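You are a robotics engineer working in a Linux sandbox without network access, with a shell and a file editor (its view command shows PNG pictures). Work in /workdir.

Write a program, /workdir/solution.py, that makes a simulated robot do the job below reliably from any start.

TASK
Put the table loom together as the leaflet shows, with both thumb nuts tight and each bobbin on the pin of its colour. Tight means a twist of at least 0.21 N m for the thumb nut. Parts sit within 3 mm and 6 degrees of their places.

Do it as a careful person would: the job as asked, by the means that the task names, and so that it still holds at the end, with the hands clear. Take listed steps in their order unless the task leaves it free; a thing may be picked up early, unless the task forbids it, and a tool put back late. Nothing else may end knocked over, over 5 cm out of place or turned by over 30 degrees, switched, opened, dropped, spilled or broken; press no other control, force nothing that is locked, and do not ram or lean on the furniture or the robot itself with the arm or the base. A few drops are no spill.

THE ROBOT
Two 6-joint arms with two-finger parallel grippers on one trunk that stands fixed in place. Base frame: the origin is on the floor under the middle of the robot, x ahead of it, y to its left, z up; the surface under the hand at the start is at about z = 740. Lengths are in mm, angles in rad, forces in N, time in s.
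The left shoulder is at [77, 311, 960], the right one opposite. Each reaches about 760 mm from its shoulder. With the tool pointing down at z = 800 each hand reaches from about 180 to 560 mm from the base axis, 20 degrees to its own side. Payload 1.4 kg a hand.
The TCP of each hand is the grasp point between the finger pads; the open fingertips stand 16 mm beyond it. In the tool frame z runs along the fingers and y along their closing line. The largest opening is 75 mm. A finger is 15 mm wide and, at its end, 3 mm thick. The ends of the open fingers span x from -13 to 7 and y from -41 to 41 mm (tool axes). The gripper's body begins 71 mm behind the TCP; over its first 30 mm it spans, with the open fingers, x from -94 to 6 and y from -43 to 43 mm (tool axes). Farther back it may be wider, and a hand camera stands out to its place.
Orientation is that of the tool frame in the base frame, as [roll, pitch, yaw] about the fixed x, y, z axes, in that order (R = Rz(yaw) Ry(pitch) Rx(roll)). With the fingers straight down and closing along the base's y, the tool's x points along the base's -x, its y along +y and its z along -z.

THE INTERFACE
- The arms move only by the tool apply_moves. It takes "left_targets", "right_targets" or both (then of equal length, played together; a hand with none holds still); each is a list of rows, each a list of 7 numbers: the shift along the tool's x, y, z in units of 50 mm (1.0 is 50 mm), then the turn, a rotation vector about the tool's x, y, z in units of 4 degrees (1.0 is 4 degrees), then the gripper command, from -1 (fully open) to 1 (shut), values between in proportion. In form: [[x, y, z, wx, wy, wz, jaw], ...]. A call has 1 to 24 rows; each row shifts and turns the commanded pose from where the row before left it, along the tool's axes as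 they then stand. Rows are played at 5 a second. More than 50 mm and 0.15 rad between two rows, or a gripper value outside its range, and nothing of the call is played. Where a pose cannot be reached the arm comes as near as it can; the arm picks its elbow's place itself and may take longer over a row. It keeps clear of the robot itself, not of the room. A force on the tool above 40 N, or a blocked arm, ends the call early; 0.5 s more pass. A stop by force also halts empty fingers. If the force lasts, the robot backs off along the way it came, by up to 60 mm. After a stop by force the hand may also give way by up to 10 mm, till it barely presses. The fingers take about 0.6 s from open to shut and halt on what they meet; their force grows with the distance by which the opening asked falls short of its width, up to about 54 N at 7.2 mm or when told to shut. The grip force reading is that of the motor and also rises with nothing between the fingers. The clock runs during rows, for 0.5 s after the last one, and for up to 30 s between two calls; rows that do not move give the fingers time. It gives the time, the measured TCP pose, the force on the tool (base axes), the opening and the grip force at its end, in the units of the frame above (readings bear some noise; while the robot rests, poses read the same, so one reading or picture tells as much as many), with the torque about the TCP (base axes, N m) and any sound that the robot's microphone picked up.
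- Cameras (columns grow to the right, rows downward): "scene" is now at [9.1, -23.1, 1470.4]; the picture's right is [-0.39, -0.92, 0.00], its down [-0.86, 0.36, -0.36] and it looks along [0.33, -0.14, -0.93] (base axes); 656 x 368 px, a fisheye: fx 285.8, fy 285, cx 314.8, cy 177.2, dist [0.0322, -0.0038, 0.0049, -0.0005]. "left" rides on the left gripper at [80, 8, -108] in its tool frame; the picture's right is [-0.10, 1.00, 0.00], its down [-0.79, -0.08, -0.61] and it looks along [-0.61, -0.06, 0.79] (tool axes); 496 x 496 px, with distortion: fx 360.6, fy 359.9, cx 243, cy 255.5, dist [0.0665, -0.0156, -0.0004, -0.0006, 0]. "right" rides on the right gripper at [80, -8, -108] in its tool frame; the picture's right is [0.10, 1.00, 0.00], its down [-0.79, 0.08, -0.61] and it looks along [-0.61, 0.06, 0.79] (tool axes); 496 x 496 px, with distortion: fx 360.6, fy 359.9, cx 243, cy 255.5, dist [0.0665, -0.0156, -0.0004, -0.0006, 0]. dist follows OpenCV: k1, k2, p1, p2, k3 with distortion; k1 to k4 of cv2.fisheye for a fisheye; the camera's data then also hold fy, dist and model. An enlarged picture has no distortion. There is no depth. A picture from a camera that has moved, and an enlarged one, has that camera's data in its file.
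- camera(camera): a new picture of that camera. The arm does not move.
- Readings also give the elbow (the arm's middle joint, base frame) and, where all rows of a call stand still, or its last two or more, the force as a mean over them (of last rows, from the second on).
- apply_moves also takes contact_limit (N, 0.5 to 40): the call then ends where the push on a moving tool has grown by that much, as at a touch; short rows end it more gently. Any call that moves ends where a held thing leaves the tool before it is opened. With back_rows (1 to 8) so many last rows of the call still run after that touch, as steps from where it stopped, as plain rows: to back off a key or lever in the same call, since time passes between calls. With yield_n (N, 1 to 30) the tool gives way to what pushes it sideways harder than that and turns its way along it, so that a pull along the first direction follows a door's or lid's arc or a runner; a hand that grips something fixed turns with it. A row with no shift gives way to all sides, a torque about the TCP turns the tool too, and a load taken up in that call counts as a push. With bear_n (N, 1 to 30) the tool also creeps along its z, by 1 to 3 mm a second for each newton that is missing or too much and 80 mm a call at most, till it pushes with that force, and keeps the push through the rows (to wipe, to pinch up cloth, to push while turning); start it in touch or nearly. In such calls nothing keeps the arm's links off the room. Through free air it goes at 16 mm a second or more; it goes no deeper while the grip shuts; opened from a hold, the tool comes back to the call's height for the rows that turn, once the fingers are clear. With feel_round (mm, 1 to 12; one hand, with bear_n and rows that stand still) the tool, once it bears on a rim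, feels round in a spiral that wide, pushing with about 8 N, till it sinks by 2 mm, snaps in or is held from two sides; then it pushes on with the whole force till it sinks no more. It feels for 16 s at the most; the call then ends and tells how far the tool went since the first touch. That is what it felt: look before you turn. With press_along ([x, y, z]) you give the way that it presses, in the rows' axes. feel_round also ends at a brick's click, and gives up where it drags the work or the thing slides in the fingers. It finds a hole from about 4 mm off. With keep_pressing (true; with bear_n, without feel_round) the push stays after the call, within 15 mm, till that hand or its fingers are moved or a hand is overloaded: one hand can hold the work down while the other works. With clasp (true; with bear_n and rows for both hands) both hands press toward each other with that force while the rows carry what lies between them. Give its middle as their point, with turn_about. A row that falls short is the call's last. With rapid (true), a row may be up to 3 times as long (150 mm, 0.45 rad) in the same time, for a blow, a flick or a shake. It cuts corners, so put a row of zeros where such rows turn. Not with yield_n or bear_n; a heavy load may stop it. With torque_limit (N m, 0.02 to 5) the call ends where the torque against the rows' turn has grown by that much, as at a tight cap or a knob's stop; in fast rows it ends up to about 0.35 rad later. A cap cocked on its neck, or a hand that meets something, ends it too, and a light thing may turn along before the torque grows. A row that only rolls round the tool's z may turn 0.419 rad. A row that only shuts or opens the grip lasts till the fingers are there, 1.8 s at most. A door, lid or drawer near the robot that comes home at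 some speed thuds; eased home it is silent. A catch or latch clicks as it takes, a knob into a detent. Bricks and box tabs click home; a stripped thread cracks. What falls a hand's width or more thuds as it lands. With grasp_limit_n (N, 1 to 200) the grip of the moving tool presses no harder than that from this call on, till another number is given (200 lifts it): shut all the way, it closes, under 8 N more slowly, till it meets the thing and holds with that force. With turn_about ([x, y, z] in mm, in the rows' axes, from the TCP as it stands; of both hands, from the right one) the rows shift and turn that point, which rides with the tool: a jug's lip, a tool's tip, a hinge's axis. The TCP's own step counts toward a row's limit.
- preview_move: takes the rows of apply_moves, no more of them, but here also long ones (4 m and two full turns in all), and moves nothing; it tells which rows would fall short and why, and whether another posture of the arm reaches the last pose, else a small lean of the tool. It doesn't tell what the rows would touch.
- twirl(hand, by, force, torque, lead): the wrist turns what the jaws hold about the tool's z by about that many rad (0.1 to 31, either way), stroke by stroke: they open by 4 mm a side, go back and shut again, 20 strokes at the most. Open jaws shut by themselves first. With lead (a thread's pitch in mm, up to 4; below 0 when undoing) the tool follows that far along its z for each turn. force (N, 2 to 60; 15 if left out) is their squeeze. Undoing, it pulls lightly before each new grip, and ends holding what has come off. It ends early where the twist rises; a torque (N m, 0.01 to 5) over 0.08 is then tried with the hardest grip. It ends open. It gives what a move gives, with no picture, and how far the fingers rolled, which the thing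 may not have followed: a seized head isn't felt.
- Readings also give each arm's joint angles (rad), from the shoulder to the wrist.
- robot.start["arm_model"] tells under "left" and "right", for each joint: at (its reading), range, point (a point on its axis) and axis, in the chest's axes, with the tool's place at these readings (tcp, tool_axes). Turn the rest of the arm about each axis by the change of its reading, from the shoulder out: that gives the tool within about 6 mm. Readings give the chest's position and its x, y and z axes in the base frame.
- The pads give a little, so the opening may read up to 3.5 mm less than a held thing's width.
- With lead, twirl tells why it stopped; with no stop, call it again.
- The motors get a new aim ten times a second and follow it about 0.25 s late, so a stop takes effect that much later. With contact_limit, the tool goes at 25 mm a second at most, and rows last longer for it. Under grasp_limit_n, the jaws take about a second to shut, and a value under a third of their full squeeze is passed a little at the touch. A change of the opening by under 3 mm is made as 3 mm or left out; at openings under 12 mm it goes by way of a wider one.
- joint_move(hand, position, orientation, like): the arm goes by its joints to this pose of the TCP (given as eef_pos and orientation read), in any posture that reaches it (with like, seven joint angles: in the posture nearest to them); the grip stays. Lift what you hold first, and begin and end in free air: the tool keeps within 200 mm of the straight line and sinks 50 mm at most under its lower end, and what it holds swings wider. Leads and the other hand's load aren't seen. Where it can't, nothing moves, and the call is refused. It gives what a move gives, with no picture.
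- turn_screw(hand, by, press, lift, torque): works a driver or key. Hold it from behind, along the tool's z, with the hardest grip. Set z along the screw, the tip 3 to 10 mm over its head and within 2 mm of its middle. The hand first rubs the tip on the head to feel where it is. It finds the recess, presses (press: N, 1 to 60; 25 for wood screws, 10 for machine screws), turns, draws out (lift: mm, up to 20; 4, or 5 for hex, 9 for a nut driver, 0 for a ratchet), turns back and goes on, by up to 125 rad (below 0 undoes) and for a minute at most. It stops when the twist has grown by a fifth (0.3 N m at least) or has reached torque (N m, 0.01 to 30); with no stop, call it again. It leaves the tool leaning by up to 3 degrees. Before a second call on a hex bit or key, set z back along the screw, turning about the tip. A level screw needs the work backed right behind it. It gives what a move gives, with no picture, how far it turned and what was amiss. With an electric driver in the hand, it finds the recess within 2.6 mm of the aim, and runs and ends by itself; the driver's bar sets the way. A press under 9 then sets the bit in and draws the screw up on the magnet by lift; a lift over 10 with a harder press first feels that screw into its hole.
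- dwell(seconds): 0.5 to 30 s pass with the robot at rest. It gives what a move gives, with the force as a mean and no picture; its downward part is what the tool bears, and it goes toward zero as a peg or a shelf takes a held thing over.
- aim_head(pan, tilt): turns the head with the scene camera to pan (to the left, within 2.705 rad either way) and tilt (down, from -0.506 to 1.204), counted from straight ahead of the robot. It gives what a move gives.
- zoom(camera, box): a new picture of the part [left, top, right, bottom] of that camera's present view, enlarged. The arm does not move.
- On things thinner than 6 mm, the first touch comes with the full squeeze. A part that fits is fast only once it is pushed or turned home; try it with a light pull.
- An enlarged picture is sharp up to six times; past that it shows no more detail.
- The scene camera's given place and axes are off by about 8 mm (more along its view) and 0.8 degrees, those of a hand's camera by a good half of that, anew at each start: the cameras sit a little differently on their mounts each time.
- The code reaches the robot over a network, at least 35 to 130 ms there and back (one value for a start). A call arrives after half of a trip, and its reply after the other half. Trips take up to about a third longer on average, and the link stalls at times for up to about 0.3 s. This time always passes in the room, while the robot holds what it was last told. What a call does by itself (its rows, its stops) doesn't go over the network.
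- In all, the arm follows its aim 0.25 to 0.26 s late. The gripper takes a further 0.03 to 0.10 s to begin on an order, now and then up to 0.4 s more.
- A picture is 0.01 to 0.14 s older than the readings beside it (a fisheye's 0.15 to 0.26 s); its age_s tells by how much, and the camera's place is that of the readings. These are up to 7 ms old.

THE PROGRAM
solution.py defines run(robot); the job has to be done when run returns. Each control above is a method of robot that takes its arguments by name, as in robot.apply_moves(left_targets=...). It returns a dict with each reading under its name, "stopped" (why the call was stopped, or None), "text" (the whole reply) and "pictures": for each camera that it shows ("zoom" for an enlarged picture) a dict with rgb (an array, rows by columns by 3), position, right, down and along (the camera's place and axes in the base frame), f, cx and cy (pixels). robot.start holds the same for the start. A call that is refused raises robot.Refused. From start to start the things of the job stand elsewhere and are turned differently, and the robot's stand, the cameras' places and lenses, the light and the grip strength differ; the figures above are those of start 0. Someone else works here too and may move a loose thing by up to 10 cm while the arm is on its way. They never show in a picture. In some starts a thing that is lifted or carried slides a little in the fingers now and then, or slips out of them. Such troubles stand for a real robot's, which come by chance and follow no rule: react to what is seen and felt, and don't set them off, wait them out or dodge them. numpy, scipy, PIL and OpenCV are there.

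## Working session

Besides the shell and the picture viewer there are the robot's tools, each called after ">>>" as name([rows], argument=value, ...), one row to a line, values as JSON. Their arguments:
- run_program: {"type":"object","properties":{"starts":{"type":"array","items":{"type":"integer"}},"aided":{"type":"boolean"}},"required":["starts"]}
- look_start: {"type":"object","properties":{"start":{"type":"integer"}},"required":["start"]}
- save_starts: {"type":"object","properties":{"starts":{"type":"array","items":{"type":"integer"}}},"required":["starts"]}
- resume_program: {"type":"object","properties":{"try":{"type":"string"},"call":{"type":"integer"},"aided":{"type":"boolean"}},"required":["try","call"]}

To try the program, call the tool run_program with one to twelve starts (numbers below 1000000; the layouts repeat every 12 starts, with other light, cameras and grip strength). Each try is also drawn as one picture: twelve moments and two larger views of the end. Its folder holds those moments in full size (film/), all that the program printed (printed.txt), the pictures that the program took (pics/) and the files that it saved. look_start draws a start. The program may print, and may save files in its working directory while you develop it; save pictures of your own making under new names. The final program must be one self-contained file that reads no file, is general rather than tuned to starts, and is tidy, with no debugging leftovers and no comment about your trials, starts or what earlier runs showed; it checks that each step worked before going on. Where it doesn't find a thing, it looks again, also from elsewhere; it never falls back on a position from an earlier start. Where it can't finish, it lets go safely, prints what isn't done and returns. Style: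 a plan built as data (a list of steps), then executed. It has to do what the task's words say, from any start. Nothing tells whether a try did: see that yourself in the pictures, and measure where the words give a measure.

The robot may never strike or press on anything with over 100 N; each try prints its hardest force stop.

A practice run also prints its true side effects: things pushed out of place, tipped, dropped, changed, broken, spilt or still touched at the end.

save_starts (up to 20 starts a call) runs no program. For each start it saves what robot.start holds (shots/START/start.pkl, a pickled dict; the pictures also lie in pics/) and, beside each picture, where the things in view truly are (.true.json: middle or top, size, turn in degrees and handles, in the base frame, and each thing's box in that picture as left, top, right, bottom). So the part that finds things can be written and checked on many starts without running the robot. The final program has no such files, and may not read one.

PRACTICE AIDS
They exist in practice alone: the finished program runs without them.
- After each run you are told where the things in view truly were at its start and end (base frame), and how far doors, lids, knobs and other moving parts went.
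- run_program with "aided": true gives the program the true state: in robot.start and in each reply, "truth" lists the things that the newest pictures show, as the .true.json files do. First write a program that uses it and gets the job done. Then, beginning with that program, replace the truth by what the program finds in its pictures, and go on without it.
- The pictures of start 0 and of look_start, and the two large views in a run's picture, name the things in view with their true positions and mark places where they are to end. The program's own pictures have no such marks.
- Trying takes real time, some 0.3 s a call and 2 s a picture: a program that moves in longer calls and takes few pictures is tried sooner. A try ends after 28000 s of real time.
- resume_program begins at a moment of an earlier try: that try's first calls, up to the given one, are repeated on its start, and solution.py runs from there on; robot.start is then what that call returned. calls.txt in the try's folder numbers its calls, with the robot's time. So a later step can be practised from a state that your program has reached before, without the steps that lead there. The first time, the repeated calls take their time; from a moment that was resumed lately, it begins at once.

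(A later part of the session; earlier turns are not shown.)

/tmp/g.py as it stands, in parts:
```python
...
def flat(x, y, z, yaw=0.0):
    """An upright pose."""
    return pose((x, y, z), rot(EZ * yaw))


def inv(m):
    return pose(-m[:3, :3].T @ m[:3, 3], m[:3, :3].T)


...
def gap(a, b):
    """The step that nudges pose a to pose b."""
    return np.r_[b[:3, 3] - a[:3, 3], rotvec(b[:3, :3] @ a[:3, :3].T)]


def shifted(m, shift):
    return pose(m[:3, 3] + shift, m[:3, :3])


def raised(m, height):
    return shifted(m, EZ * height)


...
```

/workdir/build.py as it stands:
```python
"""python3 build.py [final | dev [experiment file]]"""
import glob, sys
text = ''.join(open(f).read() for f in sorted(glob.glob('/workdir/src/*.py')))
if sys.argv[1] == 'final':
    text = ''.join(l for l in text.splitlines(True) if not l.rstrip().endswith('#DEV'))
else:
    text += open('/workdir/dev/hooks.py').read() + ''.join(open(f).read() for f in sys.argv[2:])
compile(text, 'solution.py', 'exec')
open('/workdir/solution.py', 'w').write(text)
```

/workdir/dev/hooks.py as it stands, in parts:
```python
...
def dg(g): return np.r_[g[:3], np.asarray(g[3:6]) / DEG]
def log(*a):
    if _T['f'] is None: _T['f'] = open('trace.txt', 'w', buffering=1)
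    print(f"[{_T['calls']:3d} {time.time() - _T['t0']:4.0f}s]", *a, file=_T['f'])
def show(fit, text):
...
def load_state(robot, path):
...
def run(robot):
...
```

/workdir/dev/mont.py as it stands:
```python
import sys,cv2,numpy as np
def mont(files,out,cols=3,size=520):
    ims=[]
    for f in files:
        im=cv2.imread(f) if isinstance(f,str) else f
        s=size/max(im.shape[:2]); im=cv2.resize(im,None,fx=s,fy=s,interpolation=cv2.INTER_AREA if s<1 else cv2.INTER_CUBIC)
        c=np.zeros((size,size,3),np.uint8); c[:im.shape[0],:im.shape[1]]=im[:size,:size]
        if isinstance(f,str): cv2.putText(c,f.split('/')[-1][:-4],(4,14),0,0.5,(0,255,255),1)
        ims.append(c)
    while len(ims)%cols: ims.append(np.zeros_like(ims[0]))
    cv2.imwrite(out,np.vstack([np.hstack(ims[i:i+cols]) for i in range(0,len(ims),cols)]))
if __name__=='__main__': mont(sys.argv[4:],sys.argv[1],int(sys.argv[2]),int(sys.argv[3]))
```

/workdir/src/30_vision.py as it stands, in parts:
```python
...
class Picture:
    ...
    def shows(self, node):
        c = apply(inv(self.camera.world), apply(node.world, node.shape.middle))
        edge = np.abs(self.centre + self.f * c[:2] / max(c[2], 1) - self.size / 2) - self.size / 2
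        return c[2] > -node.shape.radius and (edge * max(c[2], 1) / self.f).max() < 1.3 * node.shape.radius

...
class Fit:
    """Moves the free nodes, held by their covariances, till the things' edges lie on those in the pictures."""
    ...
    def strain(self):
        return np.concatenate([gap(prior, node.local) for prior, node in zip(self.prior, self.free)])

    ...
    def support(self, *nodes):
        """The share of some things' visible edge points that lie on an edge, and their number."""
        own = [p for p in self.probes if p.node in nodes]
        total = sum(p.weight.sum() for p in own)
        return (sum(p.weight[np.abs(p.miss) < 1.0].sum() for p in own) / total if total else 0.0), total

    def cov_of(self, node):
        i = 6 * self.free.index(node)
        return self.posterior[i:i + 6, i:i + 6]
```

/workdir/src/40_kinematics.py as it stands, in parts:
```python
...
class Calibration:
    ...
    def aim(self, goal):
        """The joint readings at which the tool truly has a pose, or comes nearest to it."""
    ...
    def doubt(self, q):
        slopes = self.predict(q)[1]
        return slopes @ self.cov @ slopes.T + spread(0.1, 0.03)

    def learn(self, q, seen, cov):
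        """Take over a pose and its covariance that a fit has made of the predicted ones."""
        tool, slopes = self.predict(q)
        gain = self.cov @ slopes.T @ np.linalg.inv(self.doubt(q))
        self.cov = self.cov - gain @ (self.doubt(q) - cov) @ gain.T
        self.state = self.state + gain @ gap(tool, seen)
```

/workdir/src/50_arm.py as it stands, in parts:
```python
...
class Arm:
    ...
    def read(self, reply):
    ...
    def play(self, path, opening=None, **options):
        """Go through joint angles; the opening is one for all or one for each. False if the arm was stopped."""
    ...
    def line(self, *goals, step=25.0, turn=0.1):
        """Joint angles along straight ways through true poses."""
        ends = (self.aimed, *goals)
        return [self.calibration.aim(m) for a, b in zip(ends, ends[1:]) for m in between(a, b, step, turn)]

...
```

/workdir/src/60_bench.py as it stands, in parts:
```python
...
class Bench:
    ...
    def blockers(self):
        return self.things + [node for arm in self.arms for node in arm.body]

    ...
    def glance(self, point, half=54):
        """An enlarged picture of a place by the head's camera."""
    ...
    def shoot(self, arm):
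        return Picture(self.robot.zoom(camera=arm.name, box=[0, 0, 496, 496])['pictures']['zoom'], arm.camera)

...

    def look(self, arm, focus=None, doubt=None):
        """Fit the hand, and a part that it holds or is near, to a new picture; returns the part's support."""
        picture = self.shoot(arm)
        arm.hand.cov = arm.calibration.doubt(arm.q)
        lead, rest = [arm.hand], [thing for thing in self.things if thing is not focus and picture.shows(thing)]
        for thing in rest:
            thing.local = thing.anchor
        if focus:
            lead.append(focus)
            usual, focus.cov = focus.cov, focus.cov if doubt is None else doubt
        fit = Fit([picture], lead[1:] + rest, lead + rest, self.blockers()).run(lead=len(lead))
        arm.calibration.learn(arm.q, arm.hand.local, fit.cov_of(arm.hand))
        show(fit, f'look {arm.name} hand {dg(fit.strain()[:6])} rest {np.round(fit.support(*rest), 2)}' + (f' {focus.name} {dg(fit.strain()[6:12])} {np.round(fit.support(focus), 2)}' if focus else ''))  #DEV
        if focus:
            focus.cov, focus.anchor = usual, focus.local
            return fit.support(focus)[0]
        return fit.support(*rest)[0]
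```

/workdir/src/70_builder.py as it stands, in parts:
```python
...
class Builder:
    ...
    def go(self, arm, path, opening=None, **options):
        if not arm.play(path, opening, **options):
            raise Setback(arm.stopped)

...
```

View /workdir/start0/pics/000_scene.png

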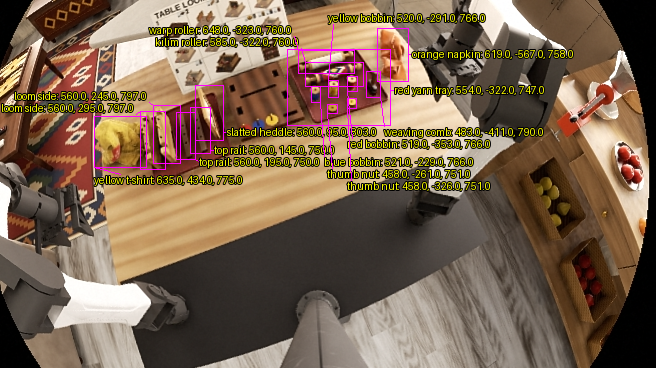

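```bash
cd /workdir && python3 dev/mont.py /tmp/m.png 3 600 runs/008_start0/ov/p001.jpg runs/008_start0/ov/p0011.jpg runs/008_start0/ov/p0012.jpg runs/008_start0/ov/p005.jpg runs/008_start0/ov/p006.jpg runs/008_start0/ov/p008.jpg; head -40 runs/008_start0/trace.txt | cut -c1-220
```

```text
[  5   10s]   p001 survey
[  6   12s]   p002 mount left 0.98
[  7   13s]   p003 mount right 0.94
[  7   13s] pick [555. 245. 819.] lean 52 az 0 tiltY 0 spare 198 room 1.00 place [605.   5. 823.] lean 52 az -0 tiltY 0 spare 59 room 1.07
[  9   18s]   p004 look left hand [-2.2  0.1 11.9 -1.1 -2.2  0.6] rest [ 0.8 88. ]
[ 11   20s]   p005 look left hand [-1.   0.5 -0.7 -0.  -0.2  0.2] rest [  0.8 345.2] loom side [ 0.5  0.3 -0.   0.1 -0.1 -0.1] [  1.  159.6]
[ 13   25s]   p006 look left hand [-1.  -1.7 -0.2  0.1 -0.1 -0.1] rest [  0.8 387.2] loom side [-0.1  0.3  0.  -0.1  0.   0.6] [  0.8 136.6]
[ 13   25s]   at grip, off [-0.  -2.7  1.8  0.  -0.3 -0.8]
[ 14   27s]   width 15.6 of 16
[ 16   29s]   p007 look left hand [-0.3 -0.2 -0.7  0.1  0.   0. ] rest [  0.8 441.6] loom side [-0.8  0.5 -0.2 -0.  -0.4  0.2] [  0.9 132.6]
[ 19   44s]   p008 look left hand [ 0.  -1.  -2.9  0.1 -0.1 -0.2] rest [  0.9 197.6] loom side [ 1.1 -1.2  0.5  0.3  0.8  0.6] [  0.9 138. ]
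[ 19   44s] saved state 19
[ 21   51s]   p009 look left hand [ 0.1  0.2 -0.1  0.   0.   0. ] rest [  0.9 198.8] loom side [-0.5  0.   1.1 -0.   0.3 -0. ] [  0.9 140. ]
[ 21   51s] dither read-aim mrad [ 1.2  5.8  1.7 10.8 -1.   0.5] pred err [-2.8  1.3 -5.6  0.5  0.9 -0. ] true err [-2.7  1.5 -5.7  0.5  0.9 -0. ] F [-2.1  0.6  0.3]
[ 23   60s]   p010 look left hand [-0.3  0.1 -0.6  0.1  0.  -0. ] rest [  0.9 198.8] loom side [-0.3  0.  -0.  -0.  -0.2 -0.1] [  1. 139.]
[ 23   60s] dither read-aim mrad [ 1.1  6.9 -0.9 11.4 -3.1  0.6] pred err [-2.7  0.4 -5.5  0.4  0.9 -0.2] true err [-3.   0.5 -6.1  0.5  0.9 -0.2] F [ 2.2 -2.8 -1. ]
[ 25   67s]   p011 look left hand [-0.1 -0.4 -0.  -0.   0.  -0. ] rest [  0.9 203.8] loom side [-0.2 -0.   0.   0.  -0.1 -0. ] [  1. 137.]
[ 25   67s] dither read-aim mrad [ 0.9  7.5  3.1  2.4 -4.2  0.6] pred err [-2.1  0.1 -5.9  0.2  0.7 -0.2] true err [-2.3 -0.3 -5.9  0.2  0.7 -0.2] F [ 0.   0.2 -0.9]
[ 27   74s]   p012 look left hand [-0.2 -0.5 -0.  -0.   0.  -0. ] rest [  0.9 199.5] loom side [ 0.  0. -0.  0.  0. -0.] [  1. 135.]
[ 27   74s] dither read-aim mrad [ 1.5  2.5 12.2 -2.  -0.1  0.7] pred err [-3.   1.1 -5.7  0.4  0.6 -0. ] true err [-3.1  0.5 -5.8  0.4  0.6 -0.1] F [ 1.5 -0.6 -1.3]
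[ 29   81s]   p013 look left hand [-0.2 -0.1  0.2  0.  -0.  -0. ] rest [  0.9 205.2] loom side [-0.1  0.   0.  -0.  -0.  -0. ] [  1. 133.]
[ 29   81s] dither read-aim mrad [ 0.9  8.4 -6.8 22.6 -4.4 -0.1] pred err [-3.2  1.1 -5.7  0.6  1.2 -0.2] true err [-3.3  0.9 -5.5  0.6  1.2 -0.2] F [-1.2  1.8 -0.4]
[ 31   87s]   p014 look left hand [-0.3 -0.6 -0.1  0.   0.  -0.1] rest [  0.9 201.2] loom side [-0.1 -0.   0.   0.  -0.1 -0. ] [  1. 135.]
[ 31   87s] dither read-aim mrad [ 1.4  7.1  2.2  3.7 -3.1  0. ] pred err [-2.2  0.2 -5.8  0.3  0.7 -0.2] true err [-2.5 -0.4 -5.9  0.3  0.7 -0.3] F [ 1.5 -0.6 -0.7]
[ 31   87s] up [ -0.1 -25.5 -26.5  51.9  -0.1  -0.1] retract [-3.6 -8.9 23.1 -0.6 -0.9  0.8]
[ 33   93s]   p015 look left hand [-0.3 -0.7  0.2 -0.  -0.  -0.1] rest [  0.9 207.3] loom side [-0.1  0.   0.  -0.  -0.  -0. ] [  1. 135.]
[ 33   93s] oneway read-aim mrad [ 3.8  1.9  1.2 24.7 -5.5  7.2] pred err [-5.5  0.1 -5.2  0.4  1.4 -0.1] true err [-5.8 -0.6 -5.   0.3  1.4 -0.2] F [-1.1 -0.8 -1.1]
[ 35   99s]   p016 look left hand [-0.3 -0.7  0.7 -0.  -0.  -0. ] rest [  0.9 204.4] loom side [ 0. -0. -0.  0.  0. -0.] [  1. 134.]
[ 35   99s] oneway read-aim mrad [ 6.   3.3 -1.  25.7  1.2  5.2] pred err [-5.6 -0.  -5.2  0.7  1.3 -0.1] true err [-5.9 -0.7 -4.5  0.7  1.3 -0.1] F [-1.2 -0.2 -0.7]
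[ 37  103s]   p017 look left hand [-0.2 -0.5  0.1 -0.  -0.1 -0.1] rest [  0.9 205.7] loom side [-0. -0.  0.  0. -0. -0.] [  1. 134.]
[ 37  103s] oneway read-aim mrad [ 4.9  4.8 -5.5 29.  -3.7  7.8] pred err [-5.2 -0.5 -5.2  0.4  1.4 -0.1] true err [-5.5 -1.  -5.1  0.4  1.4 -0.2] F [-4.5  3.   0.2]
[ 39  109s]   p018 look left hand [-0.3 -0.5 -0.4 -0.   0.  -0. ] rest [  0.9 202.9] loom side [-0.  0.  0.  0. -0. -0.] [  1. 133.]
[ 39  109s] oneway read-aim mrad [ 6.1  3.9 -6.  25.6 -1.3  2.7] pred err [-4.7 -1.1 -3.8  0.6  1.2 -0.3] true err [-5.1 -1.7 -4.2  0.6  1.2 -0.3] F [ 0.3  1.4 -0.4]
[ 41  115s]   p019 look left hand [-0.2 -0.4 -0.2  0.   0.  -0.1] rest [  0.9 201.5] loom side [ 0.  0. -0.  0.  0. -0.] [  1. 133.]
[ 41  115s] oneway read-aim mrad [ 6.3  1.3  3.7 18.6  2.6  2.5] pred err [-5.3 -0.1 -4.5  0.7  1.1 -0.1] true err [-5.4 -0.6 -4.8  0.7  1.1 -0.2] F [-0.5 -0.4 -0.9]
[ 43  119s]   p020 look left hand [-0.3 -0.3 -0.1  0.   0.  -0.1] rest [  0.9 198.7] loom side [-0. -0. -0.  0. -0. -0.] [  1. 133.]
[ 43  119s] oneway read-aim mrad [ 4.5  2.2  0.2 23.3 -0.9  7.1] pred err [-5.   0.  -4.5  0.5  1.2 -0. ] true err [-5.3 -0.3 -4.6  0.5  1.2 -0.1] F [ 0.  -0.5 -1.6]
[ 45  125s]   p021 look left hand [-0.2 -0.7  0.2 -0.  -0.  -0. ] rest [  0.9 203.2] loom side [ 0.  0.  0. -0.  0. -0.] [  1. 133.]
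[ 45  125s] oneway read-aim mrad [ 5.2  1.9  0.9 26.2 -0.9  6.8] pred err [-5.8  0.  -5.   0.6  1.4 -0.1] true err [-6.  -0.6 -4.9  0.6  1.4 -0.1] F [-3.   2.  -0.8]
[ 47  136s]   p022 look left hand [ 0.5  1.  -0.   0.  -0.   0.1] rest [  0.9 203.5] loom side [-0.1  0.   0.1  0.  -0.1 -0. ] [  1. 133.]
```

View /tmp/m.png

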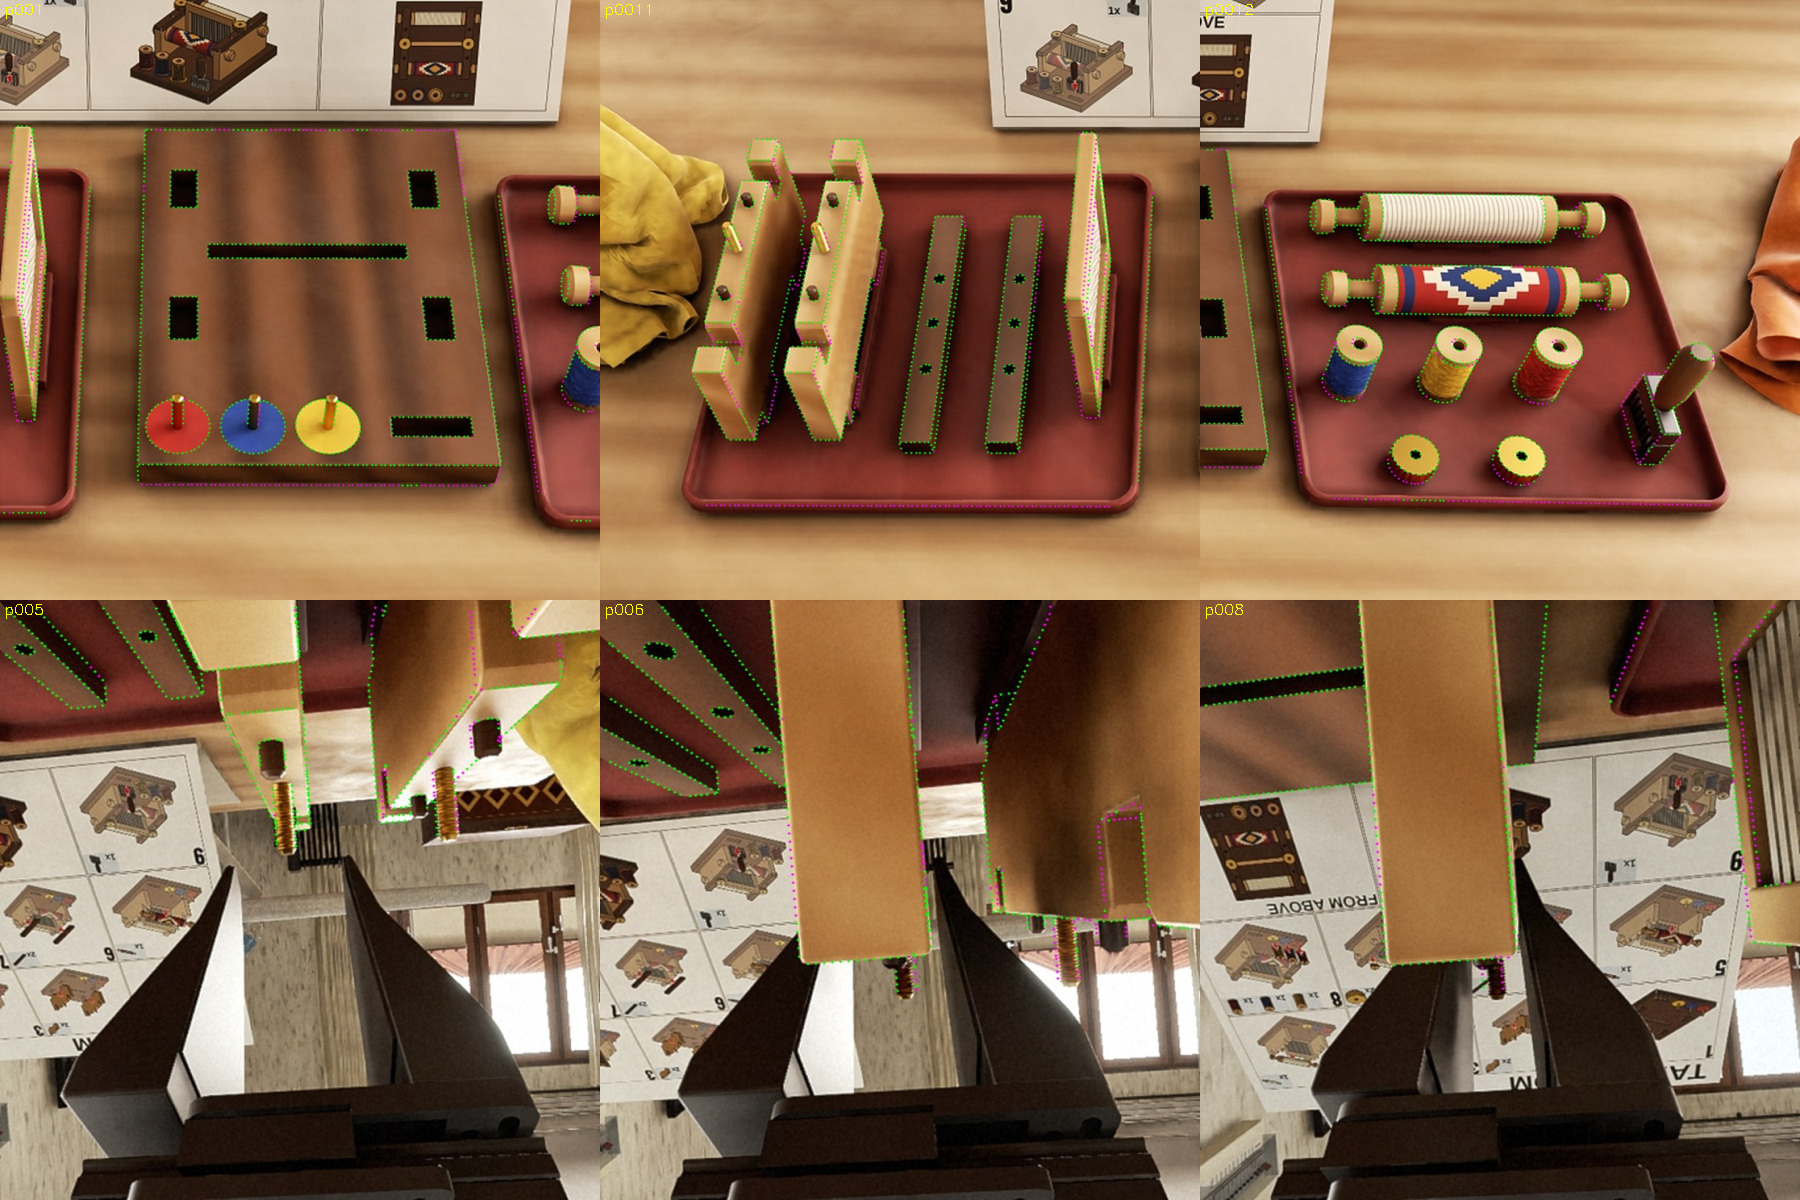

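```bash
cd /workdir && python3 - <<'E'
import re
s=open('src/60_bench.py').read()
old=s[s.index("    def look(self, arm"):]
new='''    def look(self, arm, focus=None, doubt=None, overhead=False):
        """Fit the hand, and a part that it holds or is near, to new pictures; returns the part's support."""
        pictures = [self.shoot(arm)] + ([self.glance(focus.at)] if overhead else [])
        arm.hand.cov = arm.calibration.doubt(arm.q)
        lead = [arm.hand]
        rest = [thing for thing in self.things if thing is not focus and any(p.shows(thing) for p in pictures)]
        for thing in rest:
            thing.local = thing.anchor
        if focus:
            lead.append(focus)
            usual, focus.cov = focus.cov, focus.cov if doubt is None else doubt
        fit = Fit(pictures, lead[1:] + rest, lead + rest, self.blockers()).run(lead=len(lead))
        arm.calibration.learn(arm.q, arm.hand.local, fit.cov_of(arm.hand))
        show(fit, f'look {arm.name} hand {dg(fit.strain()[:6])} rest {np.round(fit.support(*rest), 2)}' + (f' {focus.name} {dg(fit.strain()[6:12])} {np.round(fit.support(focus), 2)}' if focus else ''))  #DEV
        if focus:
            focus.cov, focus.anchor = usual, focus.local
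            return fit.support(focus)[0]
        return fit.support(*rest)[0]
'''
open('src/60_bench.py','w').write(s.replace(old,new))
E
cat > dev/e2.py <<'E'
def experiment(R):
    b = load_state(R, '/workdir/runs/008_start0/state_19.pkl'); B = Builder(b); L, Rr = b.arms; part = L.held
    seat = min((flat(25, 75, 8, a) for a in (0, np.pi)), key=lambda s: np.linalg.norm(gap(b.board.world @ s, part.world)[3:]))
    err = lambda h: dg(gap(raised(b.board.world @ seat, h), part.world))
    goal = lambda h, off=(0, 0): shifted(b.board.world @ seat, (*off, h)) @ inv(part.local)
    def swoop(G):
        q = L.calibration.aim(G); up = L.calibration.aim(raised(G, 10)) - q
        r = np.sign(up) * np.maximum(np.abs(up), [.018, .018, .025, .045, .025, .025]); r[[0, 4, 5]] = np.abs(r[[0, 4, 5]])
        B.go(L, [q + r * s for s in (1, 1, .6, .3, .1, 0)]); return q
    q = swoop(goal(26)); L.bias += q - L.q; log('first', err(26))
    q = swoop(goal(18)); L.bias += .6 * (q - L.q); log('second', err(18))
    b.look(L, part); log('hand only', err(18)); b.look(L, part, overhead=True); log('with head', err(18))
    for off in [(0, 0), (1, 0), (2, 0), (-1, 0), (-2, 0), (0, 1), (0, 2), (0, -1), (0, -2), (0, 0)]:
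        q = swoop(goal(17, off)); L.bias += .3 * (q - L.q); e0 = err(17); b.look(L, part, overhead=True)
        log('OFF', off, 'pred', e0, 'seen', err(17), 'F', L.force)
        top = L.aimed
        L.play(L.line(raised(top, -10), step=2.5)); log('   pressed', err(0), 'F', L.force, 'T', L.torque * 10)
        L.play(L.line(raised(top, 3), step=5))
E
python3 build.py dev dev/e2.py
```

```text
(no output)
```

>>> resume_program(try="008_start0", call=19)

```text
start 0: the program ran to its end; ended at 87 s after 55 calls; force stops 0; side effects: loom side1 is still touched; picture: runs/009_start0/film.png
truly, at the start (base frame, mm): loom side middle [560.0, 295.0, 797.0], turned -90.0 degrees; top rail middle [560.0, 195.0, 750.0], turned -90.0 degrees; loom side middle [560.0, 245.0, 797.0], turned -90.0 degrees; top rail middle [560.0, 145.0, 750.0], turned -90.0 degrees; kilim roller middle [585.0, -322.0, 760.0], turned -91.0 degrees; warp roller middle [648.0, -323.0, 760.0], turned -91.0 degrees; slatted heddle middle [560.0, 95.0, 803.0], turned 0.0 degrees; weaving comb middle [483.0, -411.0, 790.0], turned -1.0 degrees; red bobbin middle [519.0, -353.0, 766.0], turned -91.0 degrees; blue bobbin middle [521.0, -229.0, 766.0], turned -91.0 degrees; yellow bobbin middle [520.0, -291.0, 766.0], turned -91.0 degrees; thumb nut middle [458.0, -261.0, 751.0], turned 89.0 degrees; thumb nut middle [458.0, -326.0, 751.0], turned 89.0 degrees; red yarn tray middle [554.0, -322.0, 747.0], turned -91.0 degrees; yellow t-shirt middle [635.0, 434.0, 775.0], its own corners (two of the hem, then the upper outer ends) [[656.0, 344.0, 754.0], [669.0, 429.0, 742.0], [707.0, 504.0, 741.0], [545.0, 395.0, 744.0]], the middle of its top edge [594.0, 520.0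, 744.0], 22% lying open; orange napkin middle [619.0, -567.0, 758.0], its own corners [[627.0, -548.0, 741.0], [721.0, -593.0, 741.0], [531.0, -557.0, 780.0], [483.0, -553.0, 741.0]], 22% lying open
truly, at the end (base frame, mm): top rail middle [560.0, 195.0, 750.0], turned -90.0 degrees; loom side middle [609.0, 5.0, 813.0], turned -90.0 degrees; top rail middle [560.0, 145.0, 750.0], turned -90.0 degrees; kilim roller middle [585.0, -322.0, 760.0], turned -91.0 degrees; warp roller middle [648.0, -323.0, 760.0], turned -91.0 degrees; slatted heddle middle [560.0, 95.0, 803.0], turned 0.0 degrees; weaving comb middle [483.0, -411.0, 790.0], turned -1.0 degrees; red bobbin middle [519.0, -353.0, 766.0], turned -91.0 degrees; blue bobbin middle [521.0, -229.0, 766.0], turned -91.0 degrees; yellow bobbin middle [520.0, -291.0, 766.0], turned -91.0 degrees; thumb nut middle [458.0, -261.0, 751.0], turned 89.0 degrees; thumb nut middle [458.0, -326.0, 751.0], turned 89.0 degrees; loom board middle [585.0, -70.0, 766.0], turned -90.0 degrees; red frame tray middle [560.0, 195.0, 747.0], turned -90.0 degrees; loom leaflet middle [830.0, -33.0, 873.0], turned -90.0 degrees; red yarn tray middle [554.0, -322.0, 747.0], turned -91.0 degrees
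```

```bash
cd /workdir; d=$(ls -d runs/* | tail -1); echo $d; grep -v ' p0' $d/trace.txt | cut -c1-200; grep ' p0' $d/trace.txt | head -5
```

```text
runs/009_start0
[ 20    5s] first [-8.7  2.9 -9.7  0.9  1.8 -0.2]
[ 21    9s] second [ 0.5 -0.2  1.8 -0.3 -0.3 -0.1]
[ 22   11s] hand only [ 0.8 -1.4  1.4 -0.2 -0.  -0.1]
[ 24   14s] with head [ 0.9 -1.5  1.6 -0.2 -0.2 -0.1]
[ 27   21s] OFF (0, 0) pred [ 1.4 -0.2  4.2 -0.1 -0.2  0.3] seen [ 1.  -0.8  3.9 -0.2 -0.2  0.2] F [ 0.9 -0.4 -0.2]
[ 28   24s]    pressed [ 2.4 -0.7 12.4 -0.3 -0.6  0.2] F [-1.9  0.5 -0.1] T [ 0.5  0.3 -0.2]
[ 32   31s] OFF (1, 0) pred [ 1.  -1.3  2.5 -0.1 -0.1  0.3] seen [ 0.8 -1.7  2.6 -0.1 -0.2  0.3] F [-0.3 -0.5 -1.3]
[ 33   34s]    pressed [ 2.8 -0.5 12.4 -0.1 -0.5  0.2] F [-0.8  0.7  0.7] T [ 0.2  0.2 -0.3]
[ 37   42s] OFF (2, 0) pred [ 2.7 -0.5  1.5  0.1 -0.3  0.2] seen [ 2.4 -0.8  1.6 -0.  -0.3  0.1] F [-0.9  0.4 -1. ]
[ 38   45s]    pressed [ 3.2 -0.  12.8 -0.3 -0.4 -0. ] F [-1.5 -0.5  2. ] T [0.1 3.1 0. ]
[ 42   52s] OFF (-1, 0) pred [-1.4 -0.6  1.8 -0.1 -0.   0. ] seen [-1.5 -0.8  1.8 -0.2 -0.   0.1] F [-0.4  0.2 -0.6]
[ 43   55s]    pressed [ 2.1 -0.1 13.5 -0.3 -0.6  0.1] F [0.2 0.1 0.8] T [0.1 0.9 0.3]
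[ 47   62s] OFF (-2, 0) pred [-2.2  0.1 -0.4 -0.  -0.1  0.1] seen [-2.   0.  -0.2 -0.  -0.1  0.1] F [-0.3  0.4  0.4]
[ 48   66s]    pressed [ 0.7 -0.3 15.  -0.2 -0.7 -0.2] F [ 1.9 -1.4  0.1] T [ 0.3  1.5 -0.5]
[ 52   73s] OFF (0, 1) pred [ 0.1  1.4  0.5  0.   0.  -0.2] seen [-0.4  0.7  0.4 -0.   0.1 -0.2] F [ 0.5 -0.8 -1.4]
[ 53   75s]    pressed [ 2.5 -0.4 12.4 -0.4 -0.5 -0.2] F [ 0.4 -1.4 -0.4] T [ 0.6  0.3 -0.3]
[ 57   82s] OFF (0, 2) pred [-0.   2.3  1.3 -0.  -0.  -0.1] seen [ 0.2  2.8  1.3  0.  -0.1 -0. ] F [-0.2  0.  -1.1]
[ 58   85s]    pressed [ 2.6  2.  14.4 -0.3 -0.6 -0.1] F [ 0.1 -0.1  0.2] T [0.6 1.3 0.3]
[ 62   92s] OFF (0, -1) pred [ 0.4 -2.1  2.3 -0.1 -0.1  0.1] seen [ 0.5 -2.6  2.7 -0.2 -0.2  0.1] F [-1.6  0.5 -0.4]
[ 63   96s]    pressed [ 2.1 -1.1 12.4 -0.  -0.7 -0.2] F [ 0.8 -0.8  0. ] T [0.3 0.3 0.2]
[ 67  105s] OFF (0, -2) pred [ 0.3 -1.9  1.6 -0.  -0.4  0.1] seen [-0.1 -2.3  1.1 -0.1 -0.2  0.1] F [ 1.3 -0.8 -1.6]
[ 68  108s]    pressed [ 0.8 -2.6 14.  -0.1 -0.2 -0.2] F [-0.2  1.3 -0.1] T [-0.1  0.5  0.3]
[ 72  116s] OFF (0, 0) pred [-0.6  0.4  0.2  0.1 -0.1 -0. ] seen [-0.5  0.5  0.2  0.1 -0.  -0. ] F [-1.2  1.1 -0.3]
[ 73  120s]    pressed [ 2.3 -0.7 10.4 -0.3 -0.6  0. ] F [ 0.3 -1.3 -0.3] T [-0.2  0.2  0.5]
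[ 74  123s] end; robot time 114 cpu 10 clock 86.6
[ 22   11s]   p001 look left hand [-0.8 -1.3 -0.2  0.1  0.  -0.1] rest [  0.9 193.9] loom side [-0.6  0.   1.  -0.   0.2 -0. ] [  0.9 140. ]
[ 24   14s]   p002 look left hand [-0.1  0.1 -0.   0.   0.   0.1] rest [  0.9 838.7] loom side [-0.3 -0.   0.   0.  -0.2 -0. ] [  0.8 224. ]
[ 27   21s]   p003 look left hand [-0.4 -0.5 -0.4 -0.   0.  -0.1] rest [  0.8 836.7] loom side [-0.1 -0.  -0.   0.  -0.1 -0. ] [  0.7 223. ]
[ 32   31s]   p004 look left hand [-0.3 -0.4 -0.   0.   0.  -0. ] rest [  0.9 828.4] loom side [-0.1  0.  -0.  -0.  -0.1 -0.1] [  0.8 218. ]
[ 37   42s]   p005 look left hand [-0.3 -0.2 -0.  -0.   0.  -0. ] rest [  0.8 833.7] loom side [-0.1  0.  -0.  -0.  -0.  -0.1] [  0.8 219. ]
```

```bash
cd /workdir && cat > dev/e2.py <<'E'
def experiment(R):
    b = load_state(R, '/workdir/runs/008_start0/state_19.pkl'); B = Builder(b); L, Rr = b.arms; part = L.held
    seat = min((flat(25, 75, 8, a) for a in (0, np.pi)), key=lambda s: np.linalg.norm(gap(b.board.world @ s, part.world)[3:]))
    err = lambda h: dg(gap(raised(b.board.world @ seat, h), part.world))
    goal = lambda h, off=(0, 0): shifted(b.board.world @ seat, (*off, h)) @ inv(part.local)
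    lag = lambda: (L.q - L.aim - L.bias) * 1000
    def tr():
        t = [t for t in R.last.get('truth', []) if 'side' in t['name'] and t['centre'][0] > 590]
        return (t[0]['centre'], t[0]['yaw']) if t else None
    B.go(L, L.line(goal(75), step=12)); log('up', err(75), lag())
    for h in (70, 65, 60, 55, 50, 45, 40, 35, 30):
        B.go(L, L.line(goal(h), step=2.5)); log('down', h, err(h), lag(), 'F', L.force)
    R.dwell(seconds=3); L.read(R.last); log('dwell', err(30), lag())
    for h in (35, 40, 45, 50, 55):
        B.go(L, L.line(goal(h), step=2.5)); log('up', h, err(h), lag(), 'F', L.force)
    B.go(L, L.line(goal(30), step=3)); log('down', err(30), lag())
    L.bias += L.aim - L.q
    for off in [(0, 0), (2, 0), (0, 1.5)]:
        B.go(L, L.line(goal(48, off), step=15) + [L.calibration.aim(goal(48, off))])
        B.go(L, L.line(goal(24, off), step=4)); b.look(L, part, overhead=True); log('OFF', off, err(24), lag(), tr())
        for h in (18, 12, 6, 0, -6):
            L.play(L.line(goal(h, off), step=3)); log('   at', h, err(0), lag(), 'F', L.force, 'T', L.torque * 10)
        b.look(L, part, overhead=True); log('   seen', err(0), tr())
        B.go(L, L.line(goal(30, off), step=6))
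E
python3 build.py dev dev/e2.py
```

```text
(no output)
```

>>> resume_program(try="008_start0", call=19, aided=true)

```text
start 0: the program ran to its end; ended at 91 s after 53 calls; force stops 0; side effects: loom side1 is still touched; picture: runs/010_start0/film.png
truly, at the start (base frame, mm): loom side middle [560.0, 295.0, 797.0], turned -90.0 degrees; top rail middle [560.0, 195.0, 750.0], turned -90.0 degrees; loom side middle [560.0, 245.0, 797.0], turned -90.0 degrees; top rail middle [560.0, 145.0, 750.0], turned -90.0 degrees; kilim roller middle [585.0, -322.0, 760.0], turned -91.0 degrees; warp roller middle [648.0, -323.0, 760.0], turned -91.0 degrees; slatted heddle middle [560.0, 95.0, 803.0], turned 0.0 degrees; weaving comb middle [483.0, -411.0, 790.0], turned -1.0 degrees; red bobbin middle [519.0, -353.0, 766.0], turned -91.0 degrees; blue bobbin middle [521.0, -229.0, 766.0], turned -91.0 degrees; yellow bobbin middle [520.0, -291.0, 766.0], turned -91.0 degrees; thumb nut middle [458.0, -261.0, 751.0], turned 89.0 degrees; thumb nut middle [458.0, -326.0, 751.0], turned 89.0 degrees; red yarn tray middle [554.0, -322.0, 747.0], turned -91.0 degrees; yellow t-shirt middle [635.0, 434.0, 775.0], its own corners (two of the hem, then the upper outer ends) [[656.0, 344.0, 754.0], [669.0, 429.0, 742.0], [707.0, 504.0, 741.0], [545.0, 395.0, 744.0]], the middle of its top edge [594.0, 520.0, 744.0], 22% lying open; orange napkin middle [619.0, -567.0, 758.0], its own corners [[627.0, -548.0, 741.0], [721.0, -593.0, 741.0], [531.0, -557.0, 780.0], [483.0, -553.0, 741.0]], 22% lying open
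truly, at the end (base frame, mm): top rail middle [560.0, 195.0, 750.0], turned -90.0 degrees; loom side middle [606.0, 8.0, 818.0], turned -90.0 degrees; top rail middle [560.0, 145.0, 750.0], turned -90.0 degrees; kilim roller middle [585.0, -322.0, 760.0], turned -91.0 degrees; warp roller middle [648.0, -323.0, 760.0], turned -91.0 degrees; slatted heddle middle [560.0, 95.0, 803.0], turned 0.0 degrees; weaving comb middle [483.0, -411.0, 790.0], turned -1.0 degrees; red bobbin middle [519.0, -353.0, 766.0], turned -91.0 degrees; blue bobbin middle [521.0, -229.0, 766.0], turned -91.0 degrees; yellow bobbin middle [520.0, -291.0, 766.0], turned -91.0 degrees; thumb nut middle [458.0, -261.0, 751.0], turned 89.0 degrees; thumb nut middle [458.0, -326.0, 751.0], turned 89.0 degrees; loom board middle [585.0, -70.0, 766.0], turned -90.0 degrees; red frame tray middle [560.0, 195.0, 747.0], turned -90.0 degrees; loom leaflet middle [830.0, -33.0, 873.0], turned -90.0 degrees; red yarn tray middle [554.0, -322.0, 747.0], turned -91.0 degrees
```

```bash
cd /workdir; d=$(ls -d runs/* | tail -1); echo $d; cat $d/trace.txt | cut -c1-200
```

```text
runs/010_start0
[ 20    5s] up [ -9.7   3.7 -17.5   1.1   2.2  -0.4] [ 1.3 14.  18.7 10.2 -9.1 -0.1]
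[ 21    8s] down 70 [ -8.3   3.4 -12.2   0.8   2.1  -0.4] [ -1.   10.3   6.2  21.7 -11.8  -0.2] F [ 1.3 -0.1 -1.5]
[ 22   11s] down 65 [-7.9  1.9 -8.5  0.7  1.8 -0.4] [ 1.2  6.5  1.3 25.6 -9.7  0.8] F [ 1.2 -0.5 -1.3]
[ 23   14s] down 60 [-7.2  2.6 -6.4  0.6  1.7 -0.4] [ -0.8   2.6   1.7  26.2 -11.    0.3] F [-0.1  0.8 -0.4]
[ 24   16s] down 55 [-7.8  2.8 -6.3  0.5  1.6 -0.3] [-0.2 -2.2 11.3 19.9 -9.3  1.5] F [ 0.5  0.2 -0.1]
[ 25   18s] down 50 [-7.8  2.  -4.8  0.5  1.5 -0.4] [ 1.  -4.1 10.3 20.7 -8.6  1.5] F [ 2.8 -1.6 -1.3]
[ 26   20s] down 45 [-7.7  3.  -4.4  0.5  1.5 -0.2] [-0.2 -6.  12.2 21.1 -8.1  2.1] F [ 0.4 -0.6 -1.2]
[ 27   22s] down 40 [-7.1  2.5 -3.5  0.4  1.5 -0.3] [ -0.8  -4.8   6.4  24.7 -10.3   1.4] F [-0.2 -0.2 -1. ]
[ 28   24s] down 35 [-8.3  1.8 -4.4  0.5  1.6 -0.4] [ 1.5 -3.8  6.7 26.  -9.4  1.4] F [-1.4  1.2 -1.3]
[ 29   27s] down 30 [-7.7  2.6 -4.5  0.5  1.6 -0.4] [ -0.7  -4.3   8.1  24.2 -11.5   0.9] F [-0.3  0.7 -1.6]
[ 30   34s] dwell [-7.8  2.8 -4.7  0.5  1.6 -0.3] [-0.3 -3.6  7.5 25.1 -9.3  1.6]
[ 31   37s] up 35 [ -9.    3.6 -10.4   0.7   1.9  -0.4] [ -0.5   2.7  15.8  15.9 -10.4   1. ] F [-1.4 -0.2 -1.4]
[ 32   38s] up 40 [ -9.7   4.3 -14.4   0.8   2.1  -0.4] [ -1.1   7.9  20.   10.7 -11.6   0.4] F [ 0.2  0.8 -2.4]
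[ 33   41s] up 45 [-11.    4.7 -17.3   1.    2.4  -0.4] [ -0.   12.3  19.9  13.  -10.    1.1] F [-0.9 -0.2 -2.7]
[ 34   43s] up 50 [ -9.7   4.2 -15.9   0.9   2.2  -0.3] [ -0.8  11.8  16.9  12.9 -10.3   1.8] F [ 0.2  1.1 -2.1]
[ 35   45s] up 55 [-10.8   4.9 -17.5   1.    2.4  -0.2] [-0.3 11.7 21.5 12.6 -8.7  2.6] F [ 0.1 -0.3 -2.5]
[ 36   51s] down [-8.1  3.3 -4.5  0.5  1.6 -0.2] [-0.7 -6.1 11.7 23.8 -9.1  2.8]
[ 40   61s]   p001 look left hand [-0.1  0.3 -0.   0.   0.3 -0. ] rest [  0.9 839.6] loom side [-1.1  0.   0.4 -0.   0.5 -0.2] [  0.8 222.4]
[ 40   61s] OFF (0, 0) [-0.2  0.3  2.   0.   1.1  0.1] [-0.3 -5.1 -0.  40.8 -8.7  4.8] ([608.0, 6.0, 826.0], -89.0)
[ 41   65s]    at 18 [-0.1  0.6 17.5  0.2  0.5  0.1] [ -2.1   0.9  -5.6  43.6 -10.3   4.4] F [ 0.6 -0.9 -0.9] T [-0.1  0.5  0.1]
[ 42   67s]    at 12 [ 1.8 -1.3 15.2 -0.3 -0.2  0. ] [ -1.5  -7.2   3.5  27.5 -11.1   4.7] F [ 2.8 -3.5  1.1] T [-0.1  2.5  0.7]
[ 43   70s]    at 6 [ 2.9  0.3 14.  -0.1 -0.4  0.1] [ -3.2 -14.6  -1.4  38.   -8.7  -0. ] F [ 0.  -1.3  4.1] T [ 0.2  4.4 -0.1]
[ 44   73s]    at 0 [ 2.6 -0.4 13.5  0.  -0.5 -0. ] [ -0.6 -24.6  -2.9  47.1  -5.7  -2.5] F [-1.7  0.4  3.8] T [ 0.3  3.8 -0.7]
[ 45   77s]    at -6 [ 4.3  1.1 12.7  0.1 -1.   0.1] [ -2.3 -36.    2.9  44.8  -1.6  -5.6] F [-5.1  1.8  4.5] T [ 0.7  4.2 -0.1]
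[ 47   80s]   p002 look left hand [-0.9 -1.4  0.9 -0.  -0.2 -0.1] rest [  0.9 781.9] loom side [ 1.2 -0.1  0.1  0.4 -0.4 -0.2] [  0.7 173. ]
[ 47   80s]    seen [ 2.9 -0.5 12.6 -0.4 -1.5 -0.2] ([610.0, 6.0, 814.0], -90.0)
[ 52   96s]   p003 look left hand [ 0.5  0.7 -0.7 -0.   0.1 -0.2] rest [  0.8 828.3] loom side [-0.5  0.  -1.4 -0.   0.8  0.1] [  0.8 194.8]
[ 52   96s] OFF (2, 0) [ 0.9  0.2  1.6  0.3  0.8 -0.2] [ 2.7 -7.5 10.2 28.  -2.6  3.2] ([610.0, 5.0, 826.0], -90.0)
[ 53  100s]    at 18 [ 1.1 -1.4 18.6  0.2  0.1 -0.1] [ 2.1 -3.8  3.3 33.6 -8.2  2. ] F [-0.6  1.1 -1. ] T [0.2 0.7 0.1]
[ 54  102s]    at 12 [ 2.7 -1.3 14.7 -0.  -0.2 -0. ] [ 0.8 -6.7  3.3 30.3 -7.6  3.1] F [ 0.6 -0.4 -0.4] T [ 0.   0.1 -0.3]
[ 55  106s]    at 6 [ 3.2 -0.9 14.2  0.  -0.3  0.1] [  0.9 -15.5  -1.8  42.9  -4.7   2.7] F [-2.5 -0.2  2.2] T [ 0.   3.2 -0.6]
[ 56  109s]    at 0 [ 3.5 -0.6 14.   0.1 -0.6  0.1] [  1.7 -27.8   1.3  47.3  -1.7  -0.6] F [-1.8  0.1  2.7] T [ 0.3  4.1 -0.7]
[ 57  111s]    at -6 [ 5.   0.1 13.5  0.3 -1.   0. ] [  1.6 -37.3   1.6  49.3   2.1  -7.2] F [-3.5  1.6  5.1] T [ 0.6  4.1 -0.2]
[ 59  114s]   p004 look left hand [-0.7 -0.7  0.6  0.1 -0.1  0.1] rest [  0.9 768.3] loom side [ 0.1 -0.  -1.   0.   0.6 -0.1] [  0.8 165. ]
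[ 59  114s]    seen [ 3.6 -0.4 14.6  0.3 -0.5  0.2] ([611.0, 5.0, 815.0], -89.0)
[ 64  130s]   p005 look left hand [-0.2 -0.6 -0.7  0.  -0.1  0. ] rest [  0.9 795.8] loom side [ 0.2 -0.  -0.   0.   0.1  0. ] [  0.8 176.2]
[ 64  130s] OFF (0, 1.5) [-1.   1.2  0.   0.4  0.2 -0. ] [ 1.1 -6.1  5.7 34.4 -5.9  0.9] ([607.0, 7.0, 824.0], -90.0)
[ 65  133s]    at 18 [-0.8  2.  18.7  0.3  0.1  0.1] [ 1.4 -5.9  6.7 33.2 -4.5  1.6] F [0.8 0.1 0.5] T [0.5 0.3 0. ]
[ 66  136s]    at 12 [ 1.   0.9 15.1  0.2 -0.2 -0. ] [ 0.8 -6.6  1.2 32.8 -5.5  0.6] F [ 0.2 -0.4 -1.4] T [ 0.6  0.  -0.4]
[ 67  139s]    at 6 [ 2.5 -0.6 13.5 -0.1 -0.7 -0. ] [  1.8 -13.5   2.8  27.9  -4.4  -0.1] F [-0.9  0.5  0.5] T [ 0.4  0.1 -0.9]
[ 68  143s]    at 0 [ 2.4 -0.1  3.2 -0.1 -0.5 -0.1] [ 0.7 -5.8  4.  22.  -6.1 -0.1] F [-2.1  0.  -1.2] T [ 0.5 -0.5  0. ]
[ 69  146s]    at -6 [ 2.  -0.7  1.1 -0.1 -0.5 -0.1] [  1.8 -13.6   2.2  31.5  -6.4   0.5] F [-0.7 -0.7  2.2] T [ 0.6  3.8 -0.2]
[ 71  149s]   p006 look left hand [-0.4 -0.5 -0.2  0.1  0.1 -0.1] rest [  0.8 740. ] loom side [ 0. -0. -0. -0.  0. -0.] [  0.8 160.2]
[ 71  149s]    seen [ 1.9 -0.8  0.8 -0.1 -0.4 -0.1] ([610.0, 5.0, 801.0], -90.0)
[ 72  154s] end; robot time 148 cpu 6 clock 91.2
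```

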